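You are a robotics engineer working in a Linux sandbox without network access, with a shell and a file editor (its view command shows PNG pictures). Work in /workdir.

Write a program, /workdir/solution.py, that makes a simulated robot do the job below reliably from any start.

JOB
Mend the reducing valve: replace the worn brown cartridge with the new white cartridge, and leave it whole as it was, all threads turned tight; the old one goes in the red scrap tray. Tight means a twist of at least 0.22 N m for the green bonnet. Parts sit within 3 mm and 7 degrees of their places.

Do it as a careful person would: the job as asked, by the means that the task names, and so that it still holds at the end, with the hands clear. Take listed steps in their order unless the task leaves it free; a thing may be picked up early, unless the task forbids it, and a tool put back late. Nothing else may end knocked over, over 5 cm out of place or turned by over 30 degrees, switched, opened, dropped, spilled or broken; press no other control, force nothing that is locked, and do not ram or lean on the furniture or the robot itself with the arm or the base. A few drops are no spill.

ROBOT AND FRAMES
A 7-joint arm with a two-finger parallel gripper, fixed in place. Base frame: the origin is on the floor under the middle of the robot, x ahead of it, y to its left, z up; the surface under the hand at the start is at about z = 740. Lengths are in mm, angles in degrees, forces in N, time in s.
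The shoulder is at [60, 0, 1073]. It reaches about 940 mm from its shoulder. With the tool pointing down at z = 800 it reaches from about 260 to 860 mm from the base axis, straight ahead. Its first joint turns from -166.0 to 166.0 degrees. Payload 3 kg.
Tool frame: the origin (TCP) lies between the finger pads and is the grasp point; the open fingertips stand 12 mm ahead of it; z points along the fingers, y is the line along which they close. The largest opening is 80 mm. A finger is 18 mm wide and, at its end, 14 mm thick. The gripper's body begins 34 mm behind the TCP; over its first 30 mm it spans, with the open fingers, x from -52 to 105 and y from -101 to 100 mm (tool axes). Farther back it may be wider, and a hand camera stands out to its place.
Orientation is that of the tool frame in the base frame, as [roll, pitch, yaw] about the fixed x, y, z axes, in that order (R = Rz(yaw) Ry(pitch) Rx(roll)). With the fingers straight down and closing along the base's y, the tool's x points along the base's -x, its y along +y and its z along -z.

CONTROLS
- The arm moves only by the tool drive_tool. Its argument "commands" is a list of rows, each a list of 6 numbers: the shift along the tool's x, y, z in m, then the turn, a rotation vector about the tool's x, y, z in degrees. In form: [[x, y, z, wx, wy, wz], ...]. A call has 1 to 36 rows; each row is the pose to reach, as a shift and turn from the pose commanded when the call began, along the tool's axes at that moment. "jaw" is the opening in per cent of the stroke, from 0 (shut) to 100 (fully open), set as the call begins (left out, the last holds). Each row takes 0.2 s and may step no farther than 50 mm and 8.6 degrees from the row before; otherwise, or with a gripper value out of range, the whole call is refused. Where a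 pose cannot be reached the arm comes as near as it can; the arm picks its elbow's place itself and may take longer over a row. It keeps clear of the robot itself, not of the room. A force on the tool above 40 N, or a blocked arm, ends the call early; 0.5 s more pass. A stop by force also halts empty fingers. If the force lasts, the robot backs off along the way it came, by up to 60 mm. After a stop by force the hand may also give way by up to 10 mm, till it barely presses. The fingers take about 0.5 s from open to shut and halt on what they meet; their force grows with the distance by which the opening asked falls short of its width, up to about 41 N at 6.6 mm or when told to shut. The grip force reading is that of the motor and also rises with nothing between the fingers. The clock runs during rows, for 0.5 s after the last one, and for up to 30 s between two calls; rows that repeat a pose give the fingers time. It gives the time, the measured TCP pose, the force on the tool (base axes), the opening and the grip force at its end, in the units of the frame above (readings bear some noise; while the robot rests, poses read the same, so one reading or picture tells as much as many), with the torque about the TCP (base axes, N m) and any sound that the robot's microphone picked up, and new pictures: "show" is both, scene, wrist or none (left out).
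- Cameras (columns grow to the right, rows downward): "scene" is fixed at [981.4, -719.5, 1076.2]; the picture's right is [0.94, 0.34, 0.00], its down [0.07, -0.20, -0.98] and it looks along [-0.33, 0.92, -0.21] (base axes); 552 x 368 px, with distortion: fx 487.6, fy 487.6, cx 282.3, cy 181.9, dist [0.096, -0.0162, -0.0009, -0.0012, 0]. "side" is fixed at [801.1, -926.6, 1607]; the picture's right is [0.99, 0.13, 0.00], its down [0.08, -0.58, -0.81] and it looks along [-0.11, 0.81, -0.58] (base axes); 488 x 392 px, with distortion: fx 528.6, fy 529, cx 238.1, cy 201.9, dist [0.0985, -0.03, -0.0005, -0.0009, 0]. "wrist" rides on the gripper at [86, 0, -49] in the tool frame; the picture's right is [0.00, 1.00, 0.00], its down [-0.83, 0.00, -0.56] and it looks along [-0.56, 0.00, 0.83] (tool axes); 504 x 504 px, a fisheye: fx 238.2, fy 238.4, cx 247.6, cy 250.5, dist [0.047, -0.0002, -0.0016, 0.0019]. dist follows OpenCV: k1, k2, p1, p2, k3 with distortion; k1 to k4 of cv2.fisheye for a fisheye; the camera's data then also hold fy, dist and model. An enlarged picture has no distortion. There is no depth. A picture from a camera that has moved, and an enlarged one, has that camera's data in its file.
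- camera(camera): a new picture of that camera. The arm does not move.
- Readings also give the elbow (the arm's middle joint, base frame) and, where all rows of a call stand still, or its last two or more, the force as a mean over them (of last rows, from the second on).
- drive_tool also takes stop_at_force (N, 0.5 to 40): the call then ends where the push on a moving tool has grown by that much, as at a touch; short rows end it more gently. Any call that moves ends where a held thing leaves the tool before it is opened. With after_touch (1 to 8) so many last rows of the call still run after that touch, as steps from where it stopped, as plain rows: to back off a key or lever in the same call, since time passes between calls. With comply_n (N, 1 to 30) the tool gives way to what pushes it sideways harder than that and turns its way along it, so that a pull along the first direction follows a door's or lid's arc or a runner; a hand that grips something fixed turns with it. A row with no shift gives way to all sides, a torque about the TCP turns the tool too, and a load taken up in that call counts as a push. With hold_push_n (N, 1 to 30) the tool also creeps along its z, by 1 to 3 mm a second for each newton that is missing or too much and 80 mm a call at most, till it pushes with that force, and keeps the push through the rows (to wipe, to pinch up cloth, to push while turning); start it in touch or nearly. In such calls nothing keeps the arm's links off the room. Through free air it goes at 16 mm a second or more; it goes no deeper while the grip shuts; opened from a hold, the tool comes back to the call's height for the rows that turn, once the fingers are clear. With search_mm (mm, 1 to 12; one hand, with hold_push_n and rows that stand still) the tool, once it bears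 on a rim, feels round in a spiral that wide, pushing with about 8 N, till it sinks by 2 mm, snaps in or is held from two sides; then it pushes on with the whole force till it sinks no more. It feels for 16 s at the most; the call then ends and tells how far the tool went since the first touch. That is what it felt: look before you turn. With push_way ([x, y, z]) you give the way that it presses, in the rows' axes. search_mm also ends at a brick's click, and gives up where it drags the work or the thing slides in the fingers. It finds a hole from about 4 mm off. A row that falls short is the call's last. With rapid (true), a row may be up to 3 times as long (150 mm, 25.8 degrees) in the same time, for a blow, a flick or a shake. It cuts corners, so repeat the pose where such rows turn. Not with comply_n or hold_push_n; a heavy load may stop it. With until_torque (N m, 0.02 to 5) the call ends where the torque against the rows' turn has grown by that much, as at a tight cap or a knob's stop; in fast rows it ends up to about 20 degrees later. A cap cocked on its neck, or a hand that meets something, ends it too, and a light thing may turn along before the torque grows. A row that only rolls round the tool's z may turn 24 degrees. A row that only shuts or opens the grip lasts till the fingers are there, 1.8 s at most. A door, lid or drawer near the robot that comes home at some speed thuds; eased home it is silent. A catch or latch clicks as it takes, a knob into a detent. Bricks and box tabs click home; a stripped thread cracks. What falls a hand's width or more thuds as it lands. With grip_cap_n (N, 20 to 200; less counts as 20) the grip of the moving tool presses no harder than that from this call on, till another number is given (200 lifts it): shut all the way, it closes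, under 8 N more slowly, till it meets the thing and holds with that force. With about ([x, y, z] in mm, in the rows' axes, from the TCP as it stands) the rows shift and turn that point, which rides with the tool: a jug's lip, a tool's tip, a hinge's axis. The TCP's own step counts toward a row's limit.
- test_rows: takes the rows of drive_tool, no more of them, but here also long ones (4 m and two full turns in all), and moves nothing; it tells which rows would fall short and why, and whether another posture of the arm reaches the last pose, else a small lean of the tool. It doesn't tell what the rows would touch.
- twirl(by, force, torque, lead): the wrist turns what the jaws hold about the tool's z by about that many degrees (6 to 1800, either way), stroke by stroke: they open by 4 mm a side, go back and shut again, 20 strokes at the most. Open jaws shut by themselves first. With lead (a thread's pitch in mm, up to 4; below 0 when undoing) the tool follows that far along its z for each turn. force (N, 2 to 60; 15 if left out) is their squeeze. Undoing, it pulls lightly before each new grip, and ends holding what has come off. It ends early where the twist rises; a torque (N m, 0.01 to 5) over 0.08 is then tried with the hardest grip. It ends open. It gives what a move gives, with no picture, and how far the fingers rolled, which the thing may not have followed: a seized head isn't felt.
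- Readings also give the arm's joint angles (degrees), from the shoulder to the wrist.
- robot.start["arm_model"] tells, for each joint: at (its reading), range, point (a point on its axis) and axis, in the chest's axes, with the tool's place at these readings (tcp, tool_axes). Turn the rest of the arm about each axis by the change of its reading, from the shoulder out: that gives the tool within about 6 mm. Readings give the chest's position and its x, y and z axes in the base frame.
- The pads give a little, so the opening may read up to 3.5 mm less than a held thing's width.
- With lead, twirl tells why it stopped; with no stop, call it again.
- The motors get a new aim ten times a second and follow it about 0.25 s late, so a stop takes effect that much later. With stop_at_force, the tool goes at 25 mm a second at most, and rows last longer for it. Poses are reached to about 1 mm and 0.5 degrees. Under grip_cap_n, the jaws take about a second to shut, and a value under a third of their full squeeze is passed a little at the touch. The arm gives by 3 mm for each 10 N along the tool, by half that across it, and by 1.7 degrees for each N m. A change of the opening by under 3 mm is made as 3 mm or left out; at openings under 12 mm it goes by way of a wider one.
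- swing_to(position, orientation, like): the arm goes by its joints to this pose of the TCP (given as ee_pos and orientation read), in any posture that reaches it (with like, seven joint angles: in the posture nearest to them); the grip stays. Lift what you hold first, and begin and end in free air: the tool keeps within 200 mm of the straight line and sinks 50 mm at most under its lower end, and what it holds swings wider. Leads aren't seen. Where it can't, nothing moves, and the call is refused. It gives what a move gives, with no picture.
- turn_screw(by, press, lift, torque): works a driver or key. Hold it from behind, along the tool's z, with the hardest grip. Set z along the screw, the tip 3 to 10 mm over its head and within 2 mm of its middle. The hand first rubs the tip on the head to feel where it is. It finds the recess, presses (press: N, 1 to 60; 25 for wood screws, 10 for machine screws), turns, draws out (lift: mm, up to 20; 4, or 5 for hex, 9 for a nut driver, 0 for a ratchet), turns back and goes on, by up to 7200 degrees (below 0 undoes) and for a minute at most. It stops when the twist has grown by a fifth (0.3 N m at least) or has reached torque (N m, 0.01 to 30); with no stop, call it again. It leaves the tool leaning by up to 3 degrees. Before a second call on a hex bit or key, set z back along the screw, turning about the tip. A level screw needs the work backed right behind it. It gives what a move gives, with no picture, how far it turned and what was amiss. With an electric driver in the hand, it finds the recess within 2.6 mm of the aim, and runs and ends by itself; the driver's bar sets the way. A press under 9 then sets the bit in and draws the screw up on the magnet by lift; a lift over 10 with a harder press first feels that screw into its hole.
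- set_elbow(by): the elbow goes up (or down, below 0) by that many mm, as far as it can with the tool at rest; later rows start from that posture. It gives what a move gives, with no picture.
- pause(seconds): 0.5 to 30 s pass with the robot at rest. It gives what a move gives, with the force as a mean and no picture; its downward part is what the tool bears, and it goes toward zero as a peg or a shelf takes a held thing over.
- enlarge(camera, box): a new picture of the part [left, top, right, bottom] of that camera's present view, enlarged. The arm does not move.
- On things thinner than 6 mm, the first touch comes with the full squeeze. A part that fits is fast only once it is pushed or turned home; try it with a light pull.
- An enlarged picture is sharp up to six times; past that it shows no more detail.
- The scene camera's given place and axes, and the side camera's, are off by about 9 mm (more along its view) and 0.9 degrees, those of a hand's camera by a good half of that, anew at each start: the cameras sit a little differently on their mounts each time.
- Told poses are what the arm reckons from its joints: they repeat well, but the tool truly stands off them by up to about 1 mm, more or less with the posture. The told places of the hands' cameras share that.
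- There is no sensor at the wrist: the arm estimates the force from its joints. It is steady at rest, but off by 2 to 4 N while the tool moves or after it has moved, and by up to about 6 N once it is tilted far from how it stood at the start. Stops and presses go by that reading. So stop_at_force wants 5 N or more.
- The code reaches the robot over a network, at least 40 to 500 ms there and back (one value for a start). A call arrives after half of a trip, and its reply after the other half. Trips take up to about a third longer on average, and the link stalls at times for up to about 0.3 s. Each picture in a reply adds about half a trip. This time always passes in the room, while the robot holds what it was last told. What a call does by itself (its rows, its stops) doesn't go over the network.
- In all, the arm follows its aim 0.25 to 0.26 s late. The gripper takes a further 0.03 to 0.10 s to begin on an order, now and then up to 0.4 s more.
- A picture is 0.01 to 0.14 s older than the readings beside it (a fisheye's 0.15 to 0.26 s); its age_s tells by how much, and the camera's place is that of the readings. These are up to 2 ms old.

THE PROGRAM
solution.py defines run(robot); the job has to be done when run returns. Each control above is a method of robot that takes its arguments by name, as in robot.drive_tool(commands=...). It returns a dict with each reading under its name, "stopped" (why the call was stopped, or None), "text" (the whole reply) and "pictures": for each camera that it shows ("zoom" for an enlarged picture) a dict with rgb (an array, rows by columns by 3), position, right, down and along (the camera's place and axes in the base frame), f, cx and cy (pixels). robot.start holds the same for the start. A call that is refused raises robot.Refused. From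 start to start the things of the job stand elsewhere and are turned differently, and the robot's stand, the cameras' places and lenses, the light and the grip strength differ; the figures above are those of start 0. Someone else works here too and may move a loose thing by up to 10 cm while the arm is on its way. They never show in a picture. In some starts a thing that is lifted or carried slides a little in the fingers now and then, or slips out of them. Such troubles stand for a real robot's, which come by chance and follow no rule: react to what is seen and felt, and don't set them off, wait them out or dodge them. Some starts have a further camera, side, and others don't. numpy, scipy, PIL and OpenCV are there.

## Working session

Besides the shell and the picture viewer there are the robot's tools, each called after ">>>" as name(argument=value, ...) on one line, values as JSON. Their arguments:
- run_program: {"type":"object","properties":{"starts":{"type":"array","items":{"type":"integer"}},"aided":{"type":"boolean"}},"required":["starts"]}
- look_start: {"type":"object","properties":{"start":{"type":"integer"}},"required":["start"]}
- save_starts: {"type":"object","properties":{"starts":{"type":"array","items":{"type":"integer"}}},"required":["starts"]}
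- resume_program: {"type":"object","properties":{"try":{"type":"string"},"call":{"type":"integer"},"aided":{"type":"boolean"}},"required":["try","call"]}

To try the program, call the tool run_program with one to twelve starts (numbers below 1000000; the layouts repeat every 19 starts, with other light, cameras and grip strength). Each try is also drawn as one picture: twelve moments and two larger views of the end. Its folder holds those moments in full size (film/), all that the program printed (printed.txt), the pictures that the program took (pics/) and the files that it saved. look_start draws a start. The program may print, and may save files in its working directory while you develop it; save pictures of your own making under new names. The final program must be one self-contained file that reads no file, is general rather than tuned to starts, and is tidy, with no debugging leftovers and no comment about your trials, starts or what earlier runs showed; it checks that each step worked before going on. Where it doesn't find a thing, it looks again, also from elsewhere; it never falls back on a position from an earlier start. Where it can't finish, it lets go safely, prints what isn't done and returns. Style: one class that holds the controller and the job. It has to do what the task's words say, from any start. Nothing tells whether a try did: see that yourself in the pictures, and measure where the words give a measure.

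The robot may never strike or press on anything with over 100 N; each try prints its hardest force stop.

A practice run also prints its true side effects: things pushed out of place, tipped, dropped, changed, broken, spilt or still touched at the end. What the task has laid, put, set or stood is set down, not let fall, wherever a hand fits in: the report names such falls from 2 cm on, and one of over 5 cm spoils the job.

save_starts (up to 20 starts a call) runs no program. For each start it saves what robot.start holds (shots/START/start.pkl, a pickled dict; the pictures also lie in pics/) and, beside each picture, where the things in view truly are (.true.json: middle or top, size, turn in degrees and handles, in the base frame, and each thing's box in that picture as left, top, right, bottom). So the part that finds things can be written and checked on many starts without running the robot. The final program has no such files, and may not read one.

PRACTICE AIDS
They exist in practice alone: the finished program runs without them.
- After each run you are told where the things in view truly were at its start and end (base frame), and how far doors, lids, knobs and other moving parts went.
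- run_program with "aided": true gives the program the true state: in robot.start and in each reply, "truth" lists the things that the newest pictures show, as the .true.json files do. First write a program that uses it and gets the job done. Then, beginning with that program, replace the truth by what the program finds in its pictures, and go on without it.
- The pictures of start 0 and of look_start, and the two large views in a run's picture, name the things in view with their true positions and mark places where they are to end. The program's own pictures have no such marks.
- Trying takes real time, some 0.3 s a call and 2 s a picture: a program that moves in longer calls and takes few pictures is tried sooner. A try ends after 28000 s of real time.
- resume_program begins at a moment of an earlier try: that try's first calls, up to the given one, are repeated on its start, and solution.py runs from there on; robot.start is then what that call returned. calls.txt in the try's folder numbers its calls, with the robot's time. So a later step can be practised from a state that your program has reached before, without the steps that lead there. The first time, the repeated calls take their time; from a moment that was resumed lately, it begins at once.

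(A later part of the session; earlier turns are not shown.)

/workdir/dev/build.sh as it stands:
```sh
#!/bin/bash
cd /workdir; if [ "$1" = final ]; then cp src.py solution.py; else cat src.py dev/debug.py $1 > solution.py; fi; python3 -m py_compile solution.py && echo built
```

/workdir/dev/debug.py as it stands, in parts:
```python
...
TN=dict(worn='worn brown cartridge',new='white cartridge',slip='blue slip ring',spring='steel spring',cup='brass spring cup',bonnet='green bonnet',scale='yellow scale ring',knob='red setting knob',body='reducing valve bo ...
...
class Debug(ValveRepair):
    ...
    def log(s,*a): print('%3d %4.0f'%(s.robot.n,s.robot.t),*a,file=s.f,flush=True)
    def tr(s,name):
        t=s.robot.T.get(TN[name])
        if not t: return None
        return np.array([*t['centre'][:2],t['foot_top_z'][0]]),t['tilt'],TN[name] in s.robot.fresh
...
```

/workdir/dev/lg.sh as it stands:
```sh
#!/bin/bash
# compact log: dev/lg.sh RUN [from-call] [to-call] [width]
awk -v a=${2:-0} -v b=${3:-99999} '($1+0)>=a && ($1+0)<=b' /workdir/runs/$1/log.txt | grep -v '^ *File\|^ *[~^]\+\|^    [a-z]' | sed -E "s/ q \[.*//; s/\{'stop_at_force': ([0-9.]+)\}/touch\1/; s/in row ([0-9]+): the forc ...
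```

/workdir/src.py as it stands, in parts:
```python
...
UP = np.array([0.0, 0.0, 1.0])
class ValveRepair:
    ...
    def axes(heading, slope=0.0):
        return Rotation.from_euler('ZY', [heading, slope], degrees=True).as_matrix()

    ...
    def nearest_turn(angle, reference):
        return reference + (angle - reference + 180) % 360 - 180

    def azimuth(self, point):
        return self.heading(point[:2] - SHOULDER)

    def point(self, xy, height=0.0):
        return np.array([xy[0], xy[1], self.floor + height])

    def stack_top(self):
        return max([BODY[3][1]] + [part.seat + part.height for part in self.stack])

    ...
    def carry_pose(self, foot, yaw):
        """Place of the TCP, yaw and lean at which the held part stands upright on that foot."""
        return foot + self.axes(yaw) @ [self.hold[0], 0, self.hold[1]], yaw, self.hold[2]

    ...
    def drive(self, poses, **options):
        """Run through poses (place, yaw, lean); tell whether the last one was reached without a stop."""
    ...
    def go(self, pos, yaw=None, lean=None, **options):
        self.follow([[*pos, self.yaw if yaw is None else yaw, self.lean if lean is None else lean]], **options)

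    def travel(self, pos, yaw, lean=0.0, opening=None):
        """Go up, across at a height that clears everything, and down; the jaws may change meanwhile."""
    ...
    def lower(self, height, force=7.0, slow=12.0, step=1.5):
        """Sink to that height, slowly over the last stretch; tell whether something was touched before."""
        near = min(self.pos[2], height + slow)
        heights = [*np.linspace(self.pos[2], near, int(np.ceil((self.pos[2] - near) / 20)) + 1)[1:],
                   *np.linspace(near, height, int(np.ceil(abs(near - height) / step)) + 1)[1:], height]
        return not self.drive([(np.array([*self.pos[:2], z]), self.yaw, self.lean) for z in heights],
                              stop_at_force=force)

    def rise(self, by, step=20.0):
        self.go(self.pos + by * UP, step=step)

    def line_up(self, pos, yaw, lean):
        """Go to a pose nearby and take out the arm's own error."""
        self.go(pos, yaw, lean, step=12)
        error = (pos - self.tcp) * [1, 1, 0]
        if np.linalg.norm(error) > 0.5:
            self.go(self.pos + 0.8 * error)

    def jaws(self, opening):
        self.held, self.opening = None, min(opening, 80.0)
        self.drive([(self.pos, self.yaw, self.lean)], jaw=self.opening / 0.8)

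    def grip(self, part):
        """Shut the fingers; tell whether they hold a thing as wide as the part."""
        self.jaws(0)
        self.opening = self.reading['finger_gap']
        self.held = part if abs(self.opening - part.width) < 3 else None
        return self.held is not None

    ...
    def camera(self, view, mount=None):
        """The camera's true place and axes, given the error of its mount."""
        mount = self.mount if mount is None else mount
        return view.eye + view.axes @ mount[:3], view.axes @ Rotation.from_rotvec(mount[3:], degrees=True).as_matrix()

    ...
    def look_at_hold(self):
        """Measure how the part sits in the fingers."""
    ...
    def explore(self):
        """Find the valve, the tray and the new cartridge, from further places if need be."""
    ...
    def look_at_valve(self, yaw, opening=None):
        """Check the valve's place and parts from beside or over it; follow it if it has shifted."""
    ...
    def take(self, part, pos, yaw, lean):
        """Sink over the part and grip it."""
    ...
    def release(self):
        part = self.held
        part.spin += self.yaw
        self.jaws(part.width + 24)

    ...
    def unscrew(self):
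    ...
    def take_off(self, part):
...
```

```bash
cd /workdir && grep -h 'OFFSET\|SEARCH\|Error\|Refused\| hold \|locate .* 2' runs/021_start3/log.txt | sed -E 's/ +/ /g; s/true.*tilt/tilt/' | cut -c1-400
```

```text
 10 375 hold new [ 0. 49. 0.] -> [-0.1 48.1 0.1] score 0.56 gap 13.0 tilt 1 ERR [-0.5 0.4 0.6]
 13 380 OFFSET new (-3.2, 0) left 22.4 F [1.1, 0.9, 1.7]
 14 387 SEARCH left 0.5 moved [ 1.8 -0.5 -21.9] t 6.3 F [-0.7, -1.4, 4.1] ori [179.9, -0.8, -114.9] stopped in row 3: it sank and bears again, or is held from two sides; the commanded pose is now the measured one | ["joints allow a turn about the tool's z of: [200.0, -200.0]", 'the tool went since the first touch: [0.8, 1.4, -22.0]', 'stopped in row 3: it sank and bears again, or is held from two 
 20 396 locate new 2 [582.9 191.9 803.2] shift [-0.3 -0.7 0.6] score 0.70 tilt 0 ERR [-1.1 0.9 0.2]
 22 401 locate slip 1 [804.3 25.8 748.6] shift [-0.7 0.8 0. ] score 0.71 tilt 0 ERR [-1.7 1.8 -0.4]
 29 415 hold slip [ 0. 14. 0.] -> [ 0. 13. -0.7] score 0.60 gap 42.9 tilt 0 ERR [-1.5 -0.1 0.4]
 32 422 OFFSET slip (2, 0) left 5.1 F [-0.3, 1.7, 1.5]
 33 429 SEARCH left 1.2 moved [-0.5 1. -3.9] t 7.6 F [1.1, -0.3, 0.4] ori [179.8, -1.3, -114.8] stopped in row 3: it sank and bears again, or is held from two sides; the commanded pose is now the measured one | ["joints allow a turn about the tool's z of: [200.0, -200.0]", 'the tool went since the first touch: [-1.1, 0.5, -3.7]', 'stopped in row 3: it sank and bears again, or is held from two side
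 36 434 hold slip [ 0. 13. -0.7] -> [ 0.1 13. -0.7] score 0.60 gap 42.9 tilt 0 ERR [-1.2 0.6 0.8]
 38 440 OFFSET slip (0, 2) left 1.0 F [1.8, 0.8, 2.4]
 41 445 hold slip [ 0.1 13. -0.7] -> [ 0. 13. -0.9] score 0.61 gap 42.9 tilt 0 ERR [-1.1 0.3 0.8]
 44 452 OFFSET slip (-3.2, 0) left 6.2 F [0.1, 0.5, 1.0]
 45 461 SEARCH left 0.8 moved [ 3.1 1.2 -5.4] t 9.2 F [0.0, 0.2, 1.1] ori [179.8, -1.2, -114.5] stopped in row 3: it sank and bears again, or is held from two sides; the commanded pose is now the measured one | ["joints allow a turn about the tool's z of: [200.0, -200.0]", 'the tool went since the first touch: [-0.5, 2.5, -4.3]', 'stopped in row 3: it sank and bears again, or is held from two side
 48 466 hold slip [ 0. 13. -0.9] -> [ 0. 12.9 -0.9] score 0.61 gap 42.9 tilt 0 ERR [-0.6 0. 0.7]
 51 473 OFFSET slip (0, 0) left 3.9 F [0.9, -0.1, 1.0]
 52 481 SEARCH left 1.2 moved [-1.4 1.4 -2.7] t 7.2 F [0.4, -0.8, 1.3] ori [-179.9, -1.1, -114.6] stopped in row 3: it sank and bears again, or is held from two sides; the commanded pose is now the measured one | ["joints allow a turn about the tool's z of: [200.0, -200.0]", 'the tool went since the first touch: [-1.8, -0.5, 0.0]', 'stopped in row 3: it sank and bears again, or is held from two si
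 58 490 locate slip 2 [581.3 192.6 830.3] shift [-1.9 0. 0.7] score 0.70 tilt 0 ERR [-1.7 0.6 0.3]
 67 507 hold spring [ 0. 30.5 0. ] -> [-0. 29.9 -0. ] score 0.51 gap 24.4 tilt 0 ERR [-1. 1.1 0.2]
 70 512 OFFSET spring (2, 0) left 19.2 F [-0.1, -0.6, 1.6]
 71 516 SEARCH left 0.4 moved [ -0.5 0.8 -18.8] t 3.5 F [-0.3, 1.3, 2.0] ori [-179.8, -0.2, -114.7] stopped in row 3: it sank and bears again, or is held from two sides; the commanded pose is now the measured one | ["joints allow a turn about the tool's z of: [200.0, -200.0]", 'the tool went since the first touch: [-0.9, -0.3, -18.9]', 'stopped in row 3: it sank and bears again, or is held from tw
 74 520 hold spring [-0. 29.9 -0. ] -> [-0. 29.8 -0. ] score 0.53 gap 24.4 tilt 0 ERR [-1.4 0.8 -0.5]
 76 526 OFFSET spring (0, 2) left 0.5 F [0.8, -0.5, 2.8]
 79 531 hold spring [-0. 29.8 -0. ] -> [-0. 29.8 -0. ] score 0.51 gap 24.4 tilt 0 ERR [-0.7 0.6 0.1]
 81 535 OFFSET spring (-3.2, 0) left 20.5 F [-1.3, 0.3, 3.1]
 82 539 SEARCH left 0.5 moved [ 2.1 0.5 -20. ] t 4.7 F [-0.8, 1.6, 3.0] ori [-179.8, 0.1, -114.7] stopped in row 3: it sank and bears again, or is held from two sides; the commanded pose is now the measured one | ["joints allow a turn about the tool's z of: [200.0, -200.0]", 'the tool went since the first touch: [0.3, 2.0, -20.0]', 'stopped in row 3: it sank and bears again, or is held from two si
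 85 544 hold spring [-0. 29.8 -0. ] -> [-0. 29.7 -0. ] score 0.52 gap 24.4 tilt 0 ERR [-0.8 0.5 -0.7]
 87 550 OFFSET spring (0, 0) left 0.6 F [0.0, 0.7, 2.7]
 93 559 locate spring 2 [581.3 193.1 834.3] shift [-1.9 0.5 -0.3] score 0.54 tilt 0 ERR [-2.7 1.1 -0.7]
 95 563 locate cup 1 [774.6 205.8 748.6] shift [-0.4 0.8 0. ] score 0.75 tilt 0 ERR [-1.4 1.8 -0.4]
102 577 hold cup [ 0. 14.4 0. ] -> [ 0.3 13.8 -0. ] score 0.65 gap 31.6 tilt 0 ERR [-1. 0.9 0. ]
105 582 OFFSET cup (2, 0) left 5.5 F [0.0, -0.1, 1.8]
106 599 SEARCH left 0.3 moved [-7.7 -1.2 -5.2] t 17.6 F [6.3, 6.8, 7.4] ori [-179.3, 0.6, -115.8] None | ["joints allow a turn about the tool's z of: [170.0, -200.0]", 'the tool went since the first touch: [-2.2, -7.2, -1.1]']
109 603 hold cup [ 0.3 13.8 -0. ] -> [ 0.8 12.4 -3.4] score 0.70 gap 31.6 tilt 4 ERR [-0.9 1.5 1.6]
112 608 OFFSET cup (0, 2) left 7.3 F [0.3, -0.3, 2.1]
113 613 SEARCH left 1.1 moved [-1. -2.7 -6.2] t 4.9 F [-0.2, -0.1, 2.8] ori [179.9, -3.5, -115.8] stopped in row 3: it sank and bears again, or is held from two sides; the commanded pose is now the measured one | ["joints allow a turn about the tool's z of: [200.0, -200.0]", 'the tool went since the first touch: [2.0, -1.9, -6.1]', 'stopped in row 3: it sank and bears again, or is held from two si
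116 617 hold cup [ 0.8 12.4 -3.4] -> [ 0.8 12.1 -3.3] score 0.67 gap 31.6 tilt 0 ERR [-0.5 1. -0.4]
119 622 OFFSET cup (-3.2, 0) left 6.7 F [-0.3, 2.0, 0.3]
120 626 SEARCH left 0.6 moved [ 2.3 1.2 -6.1] t 4.2 F [0.5, 1.4, 2.1] ori [179.9, -3.2, -115.8] stopped in row 3: it sank and bears again, or is held from two sides; the commanded pose is now the measured one | ["joints allow a turn about the tool's z of: [200.0, -200.0]", 'the tool went since the first touch: [-0.5, 2.5, -5.9]', 'stopped in row 3: it sank and bears again, or is held from two side
123 630 hold cup [ 0.8 12.1 -3.3] -> [ 0.8 11.8 -3.3] score 0.66 gap 31.5 tilt 0 ERR [-0.7 1. 0.1]
125 634 OFFSET cup (0, 0) left 0.9 F [1.1, 1.3, 1.5]
131 644 locate cup 2 [582.7 192.6 865.2] shift [-0.5 -0. 0.6] score 0.83 tilt 0 ERR [-1.3 0.6 0.2]
140 662 hold bonnet [ 0. 68.3 0. ] -> [ 0.1 67.1 0. ] score 0.47 gap 43.5 tilt 0 ERR [-1.5 0.4 0.6]
142 672 OFFSET bonnet (2, 0) left 1.8 F [-3.1, -1.2, 2.9]
145 678 hold bonnet [ 0.1 67.1 0. ] -> [-0.5 67.6 0.2] score 0.44 gap 42.8 tilt 1 ERR [-1.4 0.5 0.7]
148 689 OFFSET bonnet (0, 2) left 3.1 F [4.4, 1.2, -2.1]
149 707 SEARCH left 1.9 moved [ 0.6 -2.6 -1.2] t 17.5 F [-11.3, 8.5, 8.2] ori [178.6, -0.2, -113.3] None | ["joints allow a turn about the tool's z of: [170.0, -200.0]", 'the tool went since the first touch: [2.5, -0.8, 0.3]']
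152 714 hold bonnet [-0.5 67.6 0.2] -> [-0.6 67.7 -1. ] score 0.42 gap 42.8 tilt 1 ERR [-1.2 1.7 0.9]
155 722 OFFSET bonnet (-3.2, 0) left 29.0 F [0.8, 1.6, 1.8]
156 728 SEARCH left 0.8 moved [ 3.9 1.5 -28.2] t 6.0 F [-0.3, -0.5, 0.9] ori [-179.7, -2.5, -113.4] stopped in row 3: it sank and bears again, or is held from two sides; the commanded pose is now the measured one | ["joints allow a turn about the tool's z of: [170.0, -200.0]", 'the tool went since the first touch: [0.5, 4.3, -27.9]', 'stopped in row 3: it sank and bears again, or is held from two 
159 735 hold bonnet [-0.6 67.7 -1. ] -> [-0.8 67. -2.4] score 0.41 gap 42.6 tilt 0 ERR [-1. 1.1 0.1]
162 746 OFFSET bonnet (0, 0) left 1.5 F [3.2, 4.1, 1.7]
214 876 locate bonnet 2 [580.2 190. 815.7] shift [-3. -2.6 1.1] score 0.65 tilt 0 ERR [-1.8 1. 0.7]
223 895 hold scale [ 0. 13.9 0. ] -> [ 0.4 13.5 0. ] score 0.61 gap 45.4 tilt 0 ERR [-0.2 0.6 -0. ]
225 900 OFFSET scale (2, 0) left 8.4 F [-1.4, -0.6, 1.6]
226 906 SEARCH left 6.1 moved [-0.1 0.9 -2.3] t 5.5 F [-1.7, -1.2, 1.7] ori [179.6, -0.3, -114.7] stopped in row 3: it sank and bears again, or is held from two sides; the commanded pose is now the measured one | ["joints allow a turn about the tool's z of: [160.0, -200.0]", 'the tool went since the first touch: [-0.5, 0.4, -1.6]', 'stopped in row 3: it sank and bears again, or is held from two si
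229 910 hold scale [ 0.4 13.5 0. ] -> [ 2.4 14.3 0.5] score 0.27 gap 45.1 tilt 18 ERR [-1.3 -0.7 6.3]
232 916 OFFSET scale (0, 2) left 6.0 F [0.4, 0.1, 1.4]
233 922 SEARCH left 5.4 moved [-1. -1.2 -0.6] t 5.7 F [-1.6, 0.0, 2.1] ori [179.5, 0.4, -115.5] stopped in row 3: it sank and bears again, or is held from two sides; the commanded pose is now the measured one | ["joints allow a turn about the tool's z of: [170.0, -200.0]", 'the tool went since the first touch: [0.7, -1.2, -0.6]', 'stopped in row 3: it sank and bears again, or is held from two side
236 927 hold scale [ 2.4 14.3 0.5] -> [ 3.3 14.5 1. ] score 0.28 gap 45.0 tilt 16 ERR [-1.8 -1.5 4.2]
239 933 OFFSET scale (-3.2, 0) left 4.4 F [-0.5, 0.9, 2.6]
240 946 SEARCH left -0.5 moved [-2. 0.6 -4.9] t 13.3 F [-1.0, -1.8, 1.0] ori [179.3, 2.1, -115.0] stopped in row 3: it sank and bears again, or is held from two sides; the commanded pose is now the measured one | ["joints allow a turn about the tool's z of: [170.0, -200.0]", 'the tool went since the first touch: [-1.6, -1.4, -5.0]', 'stopped in row 3: it sank and bears again, or is held from two s
243 951 hold scale [ 3.3 14.5 1. ] -> [ 0.6 12.4 3.3] score 0.63 gap 44.9 tilt 1 ERR [-0.9 1.2 0.4]
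246 958 OFFSET scale (0, 0) left 11.1 F [1.2, -0.4, 1.4]
247 963 SEARCH left 1.3 moved [-3.7 0.4 -9.8] t 5.5 F [-1.6, -0.7, 1.0] ori [179.5, 4.2, -114.8] stopped in row 3: it sank and bears again, or is held from two sides; the commanded pose is now the measured one | ["joints allow a turn about the tool's z of: [170.0, -200.0]", 'the tool went since the first touch: [-2.0, -3.1, -9.6]', 'stopped in row 3: it sank and bears again, or is held from two si
253 972 locate scale 2 [581. 190. 893.5] shift [-2.2 -2.6 0.9] score 0.74 tilt 0 ERR [-1. 1. 0.5]
262 992 hold knob [ 0. 12.8 0. ] -> [ 0. 11.1 -0.8] score 0.65 gap 33.6 tilt 2 ERR [-1. 1.5 0.9]
264 996 OFFSET knob (-3.2, 0) left 9.1 F [0.6, 0.5, 1.7]
265 1000 SEARCH left 1.8 moved [ 0.3 1.5 -7.3] t 3.2 F [-2.6, 0.3, 7.5] ori [180.0, 0.0, -114.5] stopped in row 3: it sank and bears again, or is held from two sides; the commanded pose is now the measured one | ["joints allow a turn about the tool's z of: [170.0, -200.0]", 'the tool went since the first touch: [-1.1, 0.9, -7.3]', 'stopped in row 3: it sank and bears again, or is held from two sid
271 1009 locate knob 2 [580.4 190. 904.1] shift [-2.8 -2.6 1.5] score 0.76 tilt 0 ERR [-1.6 1. 0.1]
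```

```bash
cd /workdir && grep -n 'drive' runs/021_start3/log.txt | grep -v 'until_torque.*\[\]$' | grep -iv 'changed by\|sank' | sed -E 's/ +/ /g' | cut -c1-260 | head; dev/lg.sh 021_start3 162 214 200 | grep -v ' grip \|stroke -210 True' | head -50
```

```text
82:142 672 drive {'stop_at_force': 7} 36 [583.7, 194.0, 891.5] [-179.4, -0.1, -115.7] F [-3.1, -1.2, 2.9] M [0.06, -0.1, -0.06] gap 42.8 31.2 in row 35: the force on the tool passed its limit at 105 N (the rea []
162 746 drive touch7 36 [583.3, 193.2, 891.1] [-180.0, -3.9, -113.2] F [3.2, 4.1, 1.7] M [0.16, -0.01, -0.05] gap 42.4 29.9 r36 
162 746 OFFSET bonnet (0, 0) left 1.5 F [3.2, 4.1, 1.7]
166 755 drive {'until_torque': 0.45999999999999996} 12 [583.7, 194.0, 890.6] [-179.6, 0.4, 141.7] F [2.3, 3.6, 3.6] M [0.51, -0.11, -0.05] gap 43.6 33.2 
170 764 drive {'until_torque': 0.45999999999999996} 12 [583.5, 193.9, 889.4] [-179.6, 0.8, 141.5] F [1.0, 3.1, 1.8] M [0.58, -0.22, -0.1] gap 43.5 33.1 
174 774 drive {'until_torque': 0.45999999999999996} 12 [583.5, 193.7, 888.0] [179.4, 0.1, 141.3] F [1.9, 2.3, -0.3] M [1.23, -0.33, -0.06] gap 43.4 32.8 
175 775 !! MOVED reducing valve body [584.0, 193.0, 788.0] -33.0 [585.0, 194.0, 791.0] -33.0
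176 778 !! MOVED reducing valve body [585.0, 194.0, 791.0] -33.0 [578.0, 189.0, 788.0] -38.0
178 783 drive {'until_torque': 0.45999999999999996} 12 [580.1, 192.2, 889.1] [-179.4, 0.2, 141.3] F [-13.9, -1.1, 11.0] M [0.75, -0.29, -0.21] gap 43.5 32.5 
179 786 !! MOVED reducing valve body [580.0, 190.0, 789.0] -38.0 [581.0, 191.0, 791.0] -38.0
180 789 !! MOVED reducing valve body [581.0, 191.0, 791.0] -38.0 [579.0, 189.0, 788.0] -38.0
182 794 drive {'until_torque': 0.45999999999999996} 12 [576.9, 194.5, 885.6] [-178.9, 0.5, 142.0] F [-18.6, 0.9, 6.9] M [0.2, -0.06, 0.02] gap 43.4 32.7 
186 804 drive {'until_torque': 0.45999999999999996} 12 [577.5, 194.0, 884.2] [-178.9, 0.3, 141.8] F [-18.2, 0.8, 6.6] M [0.27, -0.06, -0.2] gap 43.0 32.8 
190 813 drive {'until_torque': 0.45999999999999996} 6 [580.4, 190.0, 884.5] [179.2, -1.8, -108.5] F [-12.3, -8.4, 7.9] M [0.27, 0.38, -0.1] gap 42.8 32.5 
190 813 stroke -100 True F [-12.3, -8.4, 7.9] M [0.27, 0.38, -0.1] off [-2.8 -2.6 1. ]
191 822 drive {'until_torque': 0.3} 36 [578.5, 193.0, 883.2] [-179.2, 0.2, 144.8] F [-15.3, -1.5, 4.2] M [0.57, -0.25, -0.14] gap 42.8 32.4 
192 823 drive {'until_torque': 0.3} 2 [578.7, 193.1, 883.2] [-179.2, 0.4, 141.6] F [-13.4, -1.6, 5.2] M [0.51, -0.22, -0.15] gap 42.8 32.3 
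192 823 stroke -110 True F [-13.4, -1.6, 5.2] M [0.51, -0.22, -0.15] off [-4.5 0.5 0.3]
196 839 drive {'until_torque': 0.3} 36 [580.0, 189.3, 882.2] [179.4, -2.1, -116.4] F [-12.9, -8.7, 5.3] M [0.27, 0.42, -0.14] gap 42.4 32.6 
197 847 drive {'until_torque': 0.3} 35 [579.7, 192.4, 881.2] [-179.3, 0.1, 141.8] F [-10.8, -1.7, 2.9] M [0.62, -0.03, -0.08] gap 42.4 32.9 
201 859 drive {'until_torque': 0.3} 36 [582.7, 188.8, 881.4] [178.8, -0.4, -41.8] F [0.4, -0.3, 2.9] M [0.11, -0.07, -0.21] gap 42.6 33.2 in row 13: the torque grew by the amount asked; the commanded 
201 859 stroke -210 False F [0.4, -0.3, 2.9] M [0.11, -0.07, -0.21] off [0. 0. 0.]
202 860 stroke -2 True F [1.9, 2.6, 1.9] M [-0.31, 0.3, -0.04] off [-0.1 -0.1 -0.1]
203 861 stroke -2 True F [1.4, 1.4, 1.9] M [-0.09, 0.4, 0.03] off [-0.1 -0.1 -0.1]
204 862 stroke -2 True F [1.8, 1.2, 1.7] M [0.0, 0.32, 0.21] off [-0.2 -0.1 -0.1]
205 864 stroke -2 True F [1.6, 1.5, 1.8] M [-0.17, 0.28, 0.09] off [-0.2 -0.2 -0.1]
206 865 stroke -2 True F [1.1, 1.6, 1.9] M [-0.01, 0.33, 0.13] off [-0.3 -0.2 -0.1]
207 866 stroke -2 True F [1.2, 0.7, 1.8] M [-0.16, 0.35, 0.27] off [-0.3 -0.2 -0.1]
208 867 stroke -2 True F [-2.4, -0.9, 2.5] M [-0.14, 0.24, 0.29] off [-0.3 -0.2 -0.1]
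210 870 INSPECT bonnet
214 876 locate bonnet 2 [580.2 190. 815.7] shift [-3. -2.6 1.1] score 0.65 true [582. 189. 815.] tilt 0 ERR [-1.8 1. 0.7]
214 876 PICK scale
```

```bash
cd /workdir && dev/lg.sh 021_start3 131 150 230; grep -n ' 66[0-9]\.\| 67[0-9]\.' runs/021_start3/calls.txt | cut -c1-200 | head -12; head -3 runs/021_start3/calls.txt
```

```text
131 644 locate cup 2 [582.7 192.6 865.2] shift [-0.5 -0. 0.6] score 0.83 true [584. 192. 865.] tilt 0 ERR [-1.3 0.6 0.2]
131 644 PICK bonnet
133 647 locate bonnet 1 [594.6 340.2 748.6] shift [-0.4 0.2 0. ] score 0.58 true [596. 339. 749.] tilt 0 ERR [-1.4 1.2 -0.4]
137 656 grip bonnet True 43.5 33.4 F [0.6, 1.3, 1.8] off [ 2.7 -0.4 0.3]
140 662 hold bonnet [ 0. 68.3 0. ] -> [ 0.1 67.1 0. ] score 0.47 gap 43.5 true [585. 192. 901.] tilt 0 ERR [-1.5 0.4 0.6]
142 672 !! MOVED reducing valve body [584.0, 192.0, 788.0] -32.0 [585.0, 194.0, 788.0] -33.0
142 672 drive touch7 36 [583.7, 194.0, 891.5] [-179.4, -0.1, -115.7] F [-3.1, -1.2, 2.9] M [0.06, -0.1, -0.06] gap 42.8 31.2 in row 35: the force on the tool passed its limit at 105 N (the rea 
142 672 OFFSET bonnet (2, 0) left 1.8 F [-3.1, -1.2, 2.9]
145 678 hold bonnet [ 0.1 67.1 0. ] -> [-0.5 67.6 0.2] score 0.44 gap 42.8 true [585. 193. 899.] tilt 1 ERR [-1.4 0.5 0.7]
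148 689 drive touch7 36 [582.4, 193.3, 893.3] [-179.6, 0.7, -114.7] F [4.4, 1.2, -2.1] M [0.17, -0.17, -0.11] gap 42.8 30.5 r36 
148 689 OFFSET bonnet (0, 2) left 3.1 F [4.4, 1.2, -2.1]
149 707 SEARCH left 1.9 moved [ 0.6 -2.6 -1.2] t 17.5 F [-11.3, 8.5, 8.2] ori [178.6, -0.2, -113.3] None | ["joints allow a turn about the tool's z of: [170.0, -200.0]", 'the tool went since the first touch: [2.5, -0.8, 0.3]']
317:317 662.0 s drive_tool
318:318 662.4 s enlarge
319:319 663.8 s drive_tool
320:320 671.6 s drive_tool
321:321 677.2 s drive_tool
322:322 678.5 s drive_tool
323:323 678.8 s enlarge
1 1.3 s drive_tool
2 2.8 s drive_tool
3 5.6 s drive_tool
```

```bash
cd /workdir && cat > dev/x2.py <<'EOF'
def run(robot):
    robot.start={**robot.pause(seconds=0.5),'pictures':robot.camera(camera='wrist')['pictures']}
    j=Debug(robot); j.floor=748.6; j.yaw=j.nearest_turn(j.yaw,65); j.lean=0
    try:
      j.go([*j.pos[:2],925],step=8)
      j.go([*j.pos[:2],898],step=3)
      for z in np.arange(897,886,-0.75):
        j.drive([(np.array([*j.pos[:2],z]),j.yaw,0)])
        r=j.reading; print(z,r['ee_pos'],r['orientation'],r['force'],r['moment'],r['finger_gap'],r['stopped'])
        if r['stopped']: print(r['text']); break
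      j.robot.camera(camera='wrist'); print(j.robot.T[TN['body']],j.robot.T[TN['bonnet']])
    except Exception: print(_tb.format_exc())
EOF
dev/build.sh dev/x2.py
```

```text
built
```

>>> resume_program(try="021_start3", call=319, aided=true)

```text
start 3: the program ran to its end; ended at 704 s after 20 calls; force stops 0; side effects: rv bonnet is still touched; picture: runs/022_start3/film.png
truly, at the start (base frame, mm): reducing valve body middle [585.0, 192.0, 788.0], turned -32.0 degrees; white cartridge middle [730.0, -27.0, 775.0], turned -2.0 degrees; yellow scale ring middle [585.0, 192.0, 898.0], turned -32.0 degrees; green bonnet middle [585.0, 192.0, 864.0], turned -32.0 degrees; red setting knob middle [585.0, 192.0, 913.0], turned -32.0 degrees; red scrap tray top [440.0, 388.0, 753.0], turned -47.0 degrees; red scrap tray middle [440.0, 388.0, 764.0], turned -47.0 degrees; leaflet middle [673.0, 510.0, 882.0], turned -47.0 degrees
truly, at the end (base frame, mm): reducing valve body middle [584.0, 192.0, 788.0], turned -32.0 degrees; white cartridge middle [583.0, 192.0, 829.0], turned 64.0 degrees; blue slip ring middle [583.0, 193.0, 835.0], turned -41.0 degrees; steel spring middle [582.0, 192.0, 853.0], turned -30.0 degrees; brass spring cup middle [581.0, 236.0, 772.0], turned -17.0 degrees; yellow scale ring middle [641.0, 8.0, 753.0], turned -142.0 degrees; green bonnet middle [584.0, 192.0, 872.0], turned -100.0 degrees; red setting knob middle [761.0, 98.0, 759.0], turned -165.0 degrees; worn brown cartridge middle [439.0, 387.0, 779.0], turned -35.0 degrees; red scrap tray top [440.0, 388.0, 753.0], turned -47.0 degrees; grey kitting board middle [694.0, 255.0, 744.0], turned -47.0 degrees; red scrap tray middle [440.0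, 388.0, 764.0], turned -47.0 degrees; leaflet middle [673.0, 510.0, 882.0], turned -47.0 degrees
897.0 [583.1, 203.1, 899.7] [-179.6, 0.1, -115.5] [1.3, -0.4, 4.5] [-0.17, -0.22, 0.03] 42.9 None
896.25 [583.3, 202.8, 897.8] [-179.6, 0.1, -115.5] [2.8, -0.7, 2.1] [-0.23, -0.3, 0.06] 42.9 None
895.5 [583.3, 202.8, 897.8] [-179.6, 0.1, -115.5] [1.9, -0.3, 4.4] [-0.25, -0.26, 0.04] 42.9 None
894.75 [583.4, 202.8, 897.5] [-179.5, 0.0, -115.5] [1.7, -0.4, 6.3] [-0.27, -0.3, -0.01] 42.9 None
894.0 [583.6, 202.8, 897.4] [-179.6, 0.0, -115.5] [1.5, -0.4, 6.4] [-0.27, -0.29, -0.03] 42.9 None
893.25 [587.2, 200.8, 895.0] [179.9, 0.3, -115.5] [11.5, -5.0, 0.3] [0.1, 0.08, 0.01] 42.8 None
892.5 [587.3, 200.7, 894.9] [179.8, 0.3, -115.6] [9.2, -3.1, 5.3] [0.05, 0.01, -0.11] 42.8 None
891.75 [587.3, 200.7, 894.9] [179.9, 0.3, -115.5] [9.3, -2.6, 5.3] [-0.15, -0.15, 0.07] 42.8 None
891.0 [587.3, 200.7, 894.9] [179.9, 0.3, -115.5] [9.9, -3.4, 5.9] [-0.24, -0.34, 0.09] 42.8 None
890.25 [587.3, 200.7, 894.8] [180.0, 0.3, -115.6] [9.1, -4.6, 10.7] [-0.04, 0.23, 0.09] 42.8 None
889.5 [587.3, 200.7, 894.8] [180.0, 0.3, -115.6] [9.4, -4.6, 10.8] [-0.18, -0.09, 0.11] 42.8 None
888.75 [587.2, 200.8, 894.8] [-179.9, 0.3, -115.6] [11.4, -5.8, 11.3] [0.28, 0.57, 0.1] 42.8 None
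888.0 [587.3, 200.8, 894.8] [-179.9, 0.3, -115.6] [7.9, -4.2, 13.8] [-0.08, -0.13, 0.02] 42.8 None
887.25 [587.2, 200.8, 894.7] [-179.9, 0.3, -115.6] [7.5, -4.1, 17.0] [-0.21, 0.27, 0.01] 42.8 None
886.5 [587.2, 200.8, 894.7] [-179.8, 0.3, -115.6] [7.5, -4.5, 18.5] [-0.17, 0.27, 0.07] 42.8 None
{'name': 'reducing valve body', 'centre': [584.0, 192.0, 788.0], 'size': [240.0, 120.0, 78.0], 'yaw': -32.0, 'tilt': 0, 'foot_top_z': [749.0, 827.0]} {'name': 'green bonnet', 'centre': [584.0, 192.0, 872.0], 'size': [58.0, 58.0, 98.0], 'yaw': -100.0, 'tilt': 0, 'foot_top_z': [823.0, 921.0]}
```

```bash
cd /workdir
cat > dev/x3.py <<'EOF'
def run(robot):
    j=Debug(robot)
    try:
      j.explore()
      for n in ('knob','scale'): j.take_off(j.parts[n])
      part=j.parts['bonnet']; yaw=j.azimuth(j.valve)-60
      j.look_at_valve(yaw,part.width+24); j.take(part,j.point(j.valve,part.seat+part.grip),yaw,0.0); j.unscrew(); j.rise(10,step=2)
      yaw=j.yaw; j.look_at_hold(); j.stack.remove(part)
      height=j.carry_pose(j.point(j.valve,74),yaw)[0][2]
      def rep(tag):
          j.robot.enlarge(camera='wrist',box=[200,200,300,300]); B=j.robot.T[TN['bonnet']]; V=j.robot.T[TN['body']]
          j.log('RES',tag,'left %.1f'%(j.tcp[2]-height),'off',(j.tcp-j.pos)@j.axes(yaw),'F',j.reading['force'],(j.reading['stopped'] or '')[:75],'bonnet',B['centre'],B['tilt'],'valve',V['centre'],V['yaw'])
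      for mode in ('drop','hold'):
        for off in [(0,0),(1,0),(0,1),(-1,0),(0,-1),(2,0),(0,2),(-2,0),(0,-2)]:
          aim=j.valve+j.axes(yaw)[:2,:2]@off
          j.line_up(*j.carry_pose(j.point(aim,74+10),yaw))
          if mode=='drop':
              j.lower(height+5); j.release(); rep((mode,off)); j.go([*j.valve,height]); j.grip(part)
          else:
              j.lower(height-5,slow=20,step=1.5); rep((mode,off))
          j.go([*j.pos[:2],height+10],step=2); j.look_at_hold(); height=j.carry_pose(j.point(j.valve,74),yaw)[0][2]
    except Exception: j.log(_tb.format_exc())
EOF
dev/build.sh dev/x3.py
```

```text
built
```

>>> run_program(starts=[1,3,4], aided=true)

```text
start 1: the program ran to its end; ended at 307 s after 207 calls; force stops 0; side effects: rv bonnet is still touched; picture: runs/023_start1/film.png
truly, at the start (base frame, mm): reducing valve body middle [755.0, 218.0, 788.0], turned -78.0 degrees; white cartridge middle [812.0, 2.0, 775.0], turned -155.0 degrees; yellow scale ring middle [755.0, 218.0, 898.0], turned -78.0 degrees; green bonnet middle [755.0, 218.0, 864.0], turned -78.0 degrees; red setting knob middle [755.0, 218.0, 913.0], turned -78.0 degrees; red scrap tray top [553.0, 427.0, 753.0], turned -45.0 degrees
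truly, at the end (base frame, mm): reducing valve body middle [753.0, 217.0, 788.0], turned -79.0 degrees; white cartridge middle [812.0, 2.0, 775.0], turned -155.0 degrees; yellow scale ring middle [579.0, 280.0, 753.0], turned -66.0 degrees; green bonnet middle [754.0, 220.0, 881.0], turned -57.0 degrees; red setting knob middle [609.0, 220.0, 759.0], turned -133.0 degrees; worn brown cartridge middle [753.0, 217.0, 829.0], turned -79.0 degrees; red scrap tray top [553.0, 427.0, 753.0], turned -45.0 degrees; grey kitting board middle [811.0, 302.0, 744.0], turned -45.0 degrees; red scrap tray middle [553.0, 427.0, 764.0], turned -45.0 degrees; leaflet middle [782.0, 556.0, 882.0], turned -45.0 degrees

start 3: the program ran to its end; ended at 349 s after 207 calls; force stops 0; side effects: rv bonnet is still touched; picture: runs/023_start3/film.png
truly, at the start (base frame, mm): reducing valve body middle [585.0, 192.0, 788.0], turned -32.0 degrees; white cartridge middle [730.0, -27.0, 775.0], turned -2.0 degrees; yellow scale ring middle [585.0, 192.0, 898.0], turned -32.0 degrees; green bonnet middle [585.0, 192.0, 864.0], turned -32.0 degrees; red setting knob middle [585.0, 192.0, 913.0], turned -32.0 degrees; red scrap tray top [440.0, 388.0, 753.0], turned -47.0 degrees; red scrap tray middle [440.0, 388.0, 764.0], turned -47.0 degrees; leaflet middle [673.0, 510.0, 882.0], turned -47.0 degrees
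truly, at the end (base frame, mm): reducing valve body middle [584.0, 192.0, 788.0], turned -32.0 degrees; white cartridge middle [730.0, -27.0, 775.0], turned -2.0 degrees; yellow scale ring middle [640.0, 8.0, 753.0], turned -149.0 degrees; green bonnet middle [584.0, 193.0, 881.0], turned 3.0 degrees; red setting knob middle [760.0, 98.0, 759.0], turned -165.0 degrees; worn brown cartridge middle [584.0, 192.0, 829.0], turned -33.0 degrees; red scrap tray top [440.0, 387.0, 753.0], turned -47.0 degrees; grey kitting board middle [694.0, 255.0, 744.0], turned -47.0 degrees; red scrap tray middle [440.0, 387.0, 764.0], turned -47.0 degrees; leaflet middle [673.0, 510.0, 882.0], turned -47.0 degrees

start 4: the program ran to its end; ended at 320 s after 207 calls; force stops 0; side effects: rv bonnet is still touched; picture: runs/023_start4/film.png
truly, at the start (base frame, mm): reducing valve body middle [526.0, 252.0, 788.0], turned -57.0 degrees; white cartridge middle [733.0, 40.0, 775.0], turned 176.0 degrees; yellow scale ring middle [526.0, 252.0, 898.0], turned -57.0 degrees; green bonnet middle [526.0, 252.0, 864.0], turned -57.0 degrees; red setting knob middle [526.0, 252.0, 913.0], turned -57.0 degrees; red scrap tray top [390.0, 468.0, 753.0], turned -46.0 degrees; red scrap tray middle [390.0, 468.0, 764.0], turned -46.0 degrees
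truly, at the end (base frame, mm): reducing valve body middle [526.0, 252.0, 788.0], turned -56.0 degrees; white cartridge middle [733.0, 40.0, 775.0], turned 176.0 degrees; yellow scale ring middle [716.0, 220.0, 753.0], turned -67.0 degrees; green bonnet middle [526.0, 252.0, 872.0], turned -26.0 degrees; red setting knob middle [670.0, 294.0, 759.0], turned 76.0 degrees; red scrap tray top [390.0, 468.0, 753.0], turned -46.0 degrees; grey kitting board middle [646.0, 340.0, 744.0], turned -46.0 degrees; red scrap tray middle [390.0, 468.0, 764.0], turned -46.0 degrees; leaflet middle [621.0, 594.0, 882.0], turned -46.0 degrees
```

```bash
cd /workdir && for s in 1 3 4; do grep -h 'RES\|Error' runs/023_start$s/log.txt | sed -E 's/ +/ /g; s/^ ?[0-9]+ [0-9]+ RES//; s/in row [0-9]+: the force on the tool//; s/\.0\b//g; s/changed by.* bonnet/touch bonnet/' | cut -c1-190; echo; done
```

```text
 ('drop', (0, 0)) left 4.7 off [ 0.3 -0.3 -0.3] F [0.2, 2.1, 0.9] bonnet [754, 218, 872] 0 valve [754, 218, 788] -78
 ('drop', (1, 0)) left 4.9 off [ 0.5 -0. -0.1] F [-0.7, 1.9, -0.3] bonnet [754, 218, 872] 0 valve [754, 218, 788] -78
 ('drop', (0, 1)) left 5 off [ 0.1 0.2 -0. ] F [-0.7, 2.7, 0.4] bonnet [754, 218, 872] 0 valve [754, 218, 788] -78
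 ('drop', (-1, 0)) left 5.1 off [ 0.3 -0.4 0.1] F [0.4, 2.5, 0.5] bonnet [754, 218, 872] 0 valve [754, 218, 788] -78
 ('drop', (0, -1)) left 5.2 off [0.4 0.3 0.2] F [-1, 1.9, 2] bonnet [754, 218, 872] 0 valve [754, 218, 788] -78
 ('drop', (2, 0)) left 4.4 off [ 0.3 -0. -0.6] F [-0.4, 1.6, 1.2] bonnet [754, 218, 872] 0 valve [754, 218, 788] -78
 ('drop', (0, 2)) left 4.6 off [ 0.1 -0.3 -0.4] F [-0.4, 0.1, 0.9] bonnet [754, 218, 872] 0 valve [754, 218, 788] -78
 ('drop', (-2, 0)) left 4.6 off [ 0.5 0. -0.4] F [-0.5, 0.9, 1] bonnet [754, 218, 872] 0 valve [754, 218, 788] -78
 ('drop', (0, -2)) left 4.6 off [ 0.4 0.3 -0.4] F [-1.4, 1.6, 0.9] bonnet [754, 218, 872] 0 valve [754, 218, 788] -78
 ('hold', (0, 0)) left 0.9 off [ 1.1 -0.4 0. ] F [0.2, 1.6, 1.4] stopped  touch bonnet [754, 218, 872] 0 valve [754, 218, 788] -78
 ('hold', (1, 0)) left 0.8 off [-0.3 -0.7 0. ] F [0.3, 1.8, 2.3] stopped  touch bonnet [754, 218, 872] 0 valve [754, 218, 788] -78
 ('hold', (0, 1)) left 2.8 off [-0.4 -2.2 0. ] F [5.5, 4.6, -0.8] stopped  touch bonnet [754, 218, 872] 0 valve [754, 218, 788] -77
 ('hold', (-1, 0)) left 1.2 off [ 1.9 -1.1 0. ] F [-1.3, 3.3, 1.1] stopped  touch bonnet [755, 218, 872] 0 valve [755, 218, 788] -78
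 ('hold', (0, -1)) left 0.6 off [0.7 0.3 0. ] F [0.2, 2, 1.4] stopped  touch bonnet [755, 218, 872] 0 valve [755, 218, 788] -78
 ('hold', (2, 0)) left 0.7 off [-1.5 -0.5 0. ] F [6.3, 3, -0.8] stopped  touch bonnet [755, 218, 872] 0 valve [755, 218, 788] -78
 ('hold', (0, 2)) left 1.4 off [ 1. -2.3 0. ] F [0.5, 3.7, 1.2] stopped  touch bonnet [755, 218, 872] 0 valve [755, 218, 788] -78
 ('hold', (-2, 0)) left 1 off [ 3.7 -1. 0. ] F [-1.4, 1.3, 0.9] stopped  touch bonnet [755, 218, 872] 0 valve [755, 218, 788] -78
 ('hold', (0, -2)) left 1.5 off [3.6 1.8 0. ] F [-3.6, -2.6, 1] stopped  touch bonnet [753, 217, 872] 0 valve [753, 217, 788] -79

 ('drop', (0, 0)) left 5.6 off [ 0.9 -0.1 0.6] F [-0.6, 1.4, 0.1] bonnet [584, 192, 872] 0 valve [584, 192, 788] -32
 ('drop', (1, 0)) left 5 off [-0.1 -0. -0. ] F [0.2, 0.2, 0.3] bonnet [584, 192, 872] 0 valve [584, 192, 788] -32
 ('drop', (0, 1)) left 5.4 off [ 0.1 -0.5 0.4] F [0.6, 0.5, 1] bonnet [584, 192, 872] 0 valve [584, 192, 788] -32
 ('drop', (-1, 0)) left 5.2 off [0.2 0.4 0.2] F [-0.4, 0.7, 0.2] bonnet [584, 192, 872] 0 valve [584, 192, 788] -32
 ('drop', (0, -1)) left 5.2 off [0.4 0. 0.2] F [-0.9, -0.2, -0.3] bonnet [584, 192, 872] 0 valve [584, 192, 788] -32
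 ('drop', (2, 0)) left 4.6 off [ 0.5 -0.2 -0.4] F [0.2, -0.4, 1.7] bonnet [584, 192, 872] 0 valve [584, 192, 788] -32
 ('drop', (0, 2)) left 5.1 off [ 0.2 -0.1 0.1] F [-0.7, 0.4, 0.4] bonnet [584, 192, 872] 0 valve [584, 192, 788] -32
 ('drop', (-2, 0)) left 5.4 off [0.2 0.5 0.4] F [0.1, 0.4, 1] bonnet [584, 192, 872] 0 valve [584, 192, 788] -32
 ('drop', (0, -2)) left 4.8 off [ 0.3 0.3 -0.2] F [0.3, -1, 1.8] bonnet [584, 192, 872] 0 valve [584, 192, 788] -32
 ('hold', (0, 0)) left 0.5 off [-0.2 -0.5 0. ] F [-0.5, 0.2, 0] stopped  touch bonnet [584, 192, 872] 0 valve [584, 192, 788] -32
 ('hold', (1, 0)) left 0.7 off [-0.6 -0.4 0. ] F [2, 0.8, -2] stopped  touch bonnet [584, 192, 872] 0 valve [584, 192, 788] -32
 ('hold', (0, 1)) left 2.3 off [-0.1 -1.3 0. ] F [-1.6, 0, -0.6] stopped  touch bonnet [584, 192, 872] 0 valve [584, 192, 788] -32
 ('hold', (-1, 0)) left 0.4 off [ 1.2 -0.8 0. ] F [0, 1, 0.7] stopped  touch bonnet [584, 192, 872] 0 valve [584, 192, 788] -32
 ('hold', (0, -1)) left 0.5 off [-0.4 0.2 0. ] F [-0.6, 0.8, 0.7] stopped  touch bonnet [584, 192, 872] 0 valve [584, 192, 788] -32
 ('hold', (2, 0)) left 0.7 off [-1.4 -0.5 0. ] F [5.7, 1, -1.6] stopped  touch bonnet [584, 192, 872] 0 valve [584, 192, 788] -32
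 ('hold', (0, 2)) left 2.5 off [ 1.2 -2.3 0. ] F [2.7, 5.2, 0.3] stopped  touch bonnet [584, 192, 872] 0 valve [584, 192, 788] -32
 ('hold', (-2, 0)) left 0.7 off [ 2. -0.1 0. ] F [-3.7, 0.3, 3.1] stopped  touch bonnet [584, 192, 872] 0 valve [584, 192, 788] -32
 ('hold', (0, -2)) left 1.5 off [0.7 1.3 0. ] F [-0.4, -2.5, 0] stopped  touch bonnet [584, 192, 872] 0 valve [584, 192, 788] -32

 ('drop', (0, 0)) left 5.3 off [0.2 0.6 0.3] F [0.5, -0.5, 0.5] bonnet [525, 252, 872] 0 valve [525, 252, 788] -57
 ('drop', (1, 0)) left 5.1 off [-0. 0.8 0.1] F [-0.2, -0.5, 0.4] bonnet [525, 252, 872] 0 valve [525, 252, 788] -57
 ('drop', (0, 1)) left 5 off [ 0.5 0.2 -0. ] F [-1.4, -0.5, 0.2] bonnet [525, 252, 872] 0 valve [525, 252, 788] -57
 ('drop', (-1, 0)) left 5.4 off [-0.1 0.1 0.4] F [-0.6, -0.9, -0.5] bonnet [525, 252, 872] 0 valve [525, 252, 788] -57
 ('drop', (0, -1)) left 5.2 off [0.4 0.6 0.2] F [-1.1, -1, -1] bonnet [525, 252, 872] 0 valve [525, 252, 788] -57
 ('drop', (2, 0)) left 5.5 off [-0.2 0.2 0.5] F [-0.5, 1, 1] bonnet [525, 252, 872] 0 valve [525, 252, 788] -57
 ('drop', (0, 2)) left 5.3 off [-0.2 0.1 0.3] F [-0.4, -0.1, -0.4] bonnet [525, 252, 872] 0 valve [525, 252, 788] -57
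 ('drop', (-2, 0)) left 5.4 off [-0.5 0.6 0.4] F [-0.4, -1.2, 0.8] bonnet [525, 252, 872] 0 valve [525, 252, 788] -56
 ('drop', (0, -2)) left 1.1 off [-1.2 0.2 -3.9] F [-0.2, -0.4, 1] bonnet [528, 253, 872] 0 valve [528, 253, 788] -56
 ('hold', (0, 0)) left 0.5 off [ 2.8 -0.8 0. ] F [-5.9, -0.3, 1.8] stopped  touch bonnet [526, 252, 872] 0 valve [526, 252, 788] -56
 ('hold', (1, 0)) left 0.6 off [-0.6 -0.1 0. ] F [-3.6, -0.7, -2] stopped  touch bonnet [527, 251, 872] 0 valve [527, 251, 788] -55
 ('hold', (0, 1)) left 0.5 off [0.2 0.1 0. ] F [-5.4, -3.5, -3.5] stopped  touch bonnet [527, 251, 872] 0 valve [527, 251, 788] -56
 ('hold', (-1, 0)) left 0.5 off [ 1.2 -0.5 0. ] F [-9.3, -2.9, -6.5] stopped  touch bonnet [527, 252, 872] 0 valve [527, 252, 788] -57
 ('hold', (0, -1)) left 0.3 off [ 0.9 -0.1 0. ] F [-5.7, -4.7, -6.5] stopped  touch bonnet [526, 252, 872] 0 valve [526, 252, 788] -57
 ('hold', (2, 0)) left 3.9 off [-2.1 -1.1 0. ] F [2.4, 0.7, -2.2] stopped  touch bonnet [527, 252, 872] 0 valve [527, 252, 788] -56
 ('hold', (0, 2)) left 1.6 off [-0.1 -3. 0. ] F [3.3, 3.9, -2.4] stopped  touch bonnet [526, 252, 872] 0 valve [526, 252, 788] -56
 ('hold', (-2, 0)) left 0.7 off [ 1.9 -1. 0. ] F [-1.2, 1.2, 0.1] stopped  touch bonnet [526, 252, 872] 0 valve [526, 252, 788] -56
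 ('hold', (0, -2)) left 5 off [0.5 1.4 0. ] F [-3.7, -8.8, -3.8] stopped  touch bonnet [526, 252, 872] 0 valve [526, 252, 788] -56
```

```bash
cd /workdir
cat > dev/x4.py <<'EOF'
def run(robot):
    j=Debug(robot)
    try:
      j.explore(); V=j.valve.copy()
      for n in ('knob','scale','bonnet','cup','spring','slip'):
        part=j.parts[n]
        if n in ('scale','cup','slip','spring'):
          yaw=j.azimuth(j.valve)+45; top={'scale':9,'slip':5,'cup':6,'spring':20}[n]
          j.valve=V.copy(); j.travel(j.point(V,j.stack_top()+42),yaw,opening=part.width+24)
          home=j.point(V,part.seat+part.grip); j.take(part,home,yaw,0.0); out=[]
          for mode in ('touch','drop'):
            for off in [(1.2,0),(0,1.2),(-2,0),(0,-2),(2.7,0),(0,2.7)]:
              if mode=='drop' and n=='spring': continue
              aim=home+j.axes(yaw)@[*off,0]
              j.go([*j.pos[:2],home[2]+top+4],step=3); j.line_up(aim+(top+4)*UP,yaw,0)
              if mode=='drop': j.go(j.pos-2.5*UP)
              else: j.lower(home[2]-4,slow=30,step=1)
              left=j.tcp[2]-home[2]; j.release(); j.robot.enlarge(camera='wrist',box=[200,200,300,300]); B=j.tr(n)
              res='%s %s left %.1f -> z %d tilt %d'%(mode,off,left,B[0][2]-749-part.seat,B[1])
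              j.line_up(home,yaw,0)
              if B[1]>3 or B[0][2]-749-part.seat>1:
                  for k in (90,0):
                      j.line_up(home+2*UP,yaw+k,0); j.jaws(0); j.jaws(part.width+24); j.robot.enlarge(camera='wrist',box=[200,200,300,300]); B=j.tr(n)
                      res+=' | pinch%d z %d tilt %d'%(k,B[0][2]-749-part.seat,B[1])
                  j.line_up(home,yaw,0)
              j.log('RES',n,res)
              j.grip(part)
          j.release(); j.rise(40)
        j.take_off(part)
    except Exception: j.log(_tb.format_exc())
EOF
dev/build.sh dev/x4.py
```

```text
built
```

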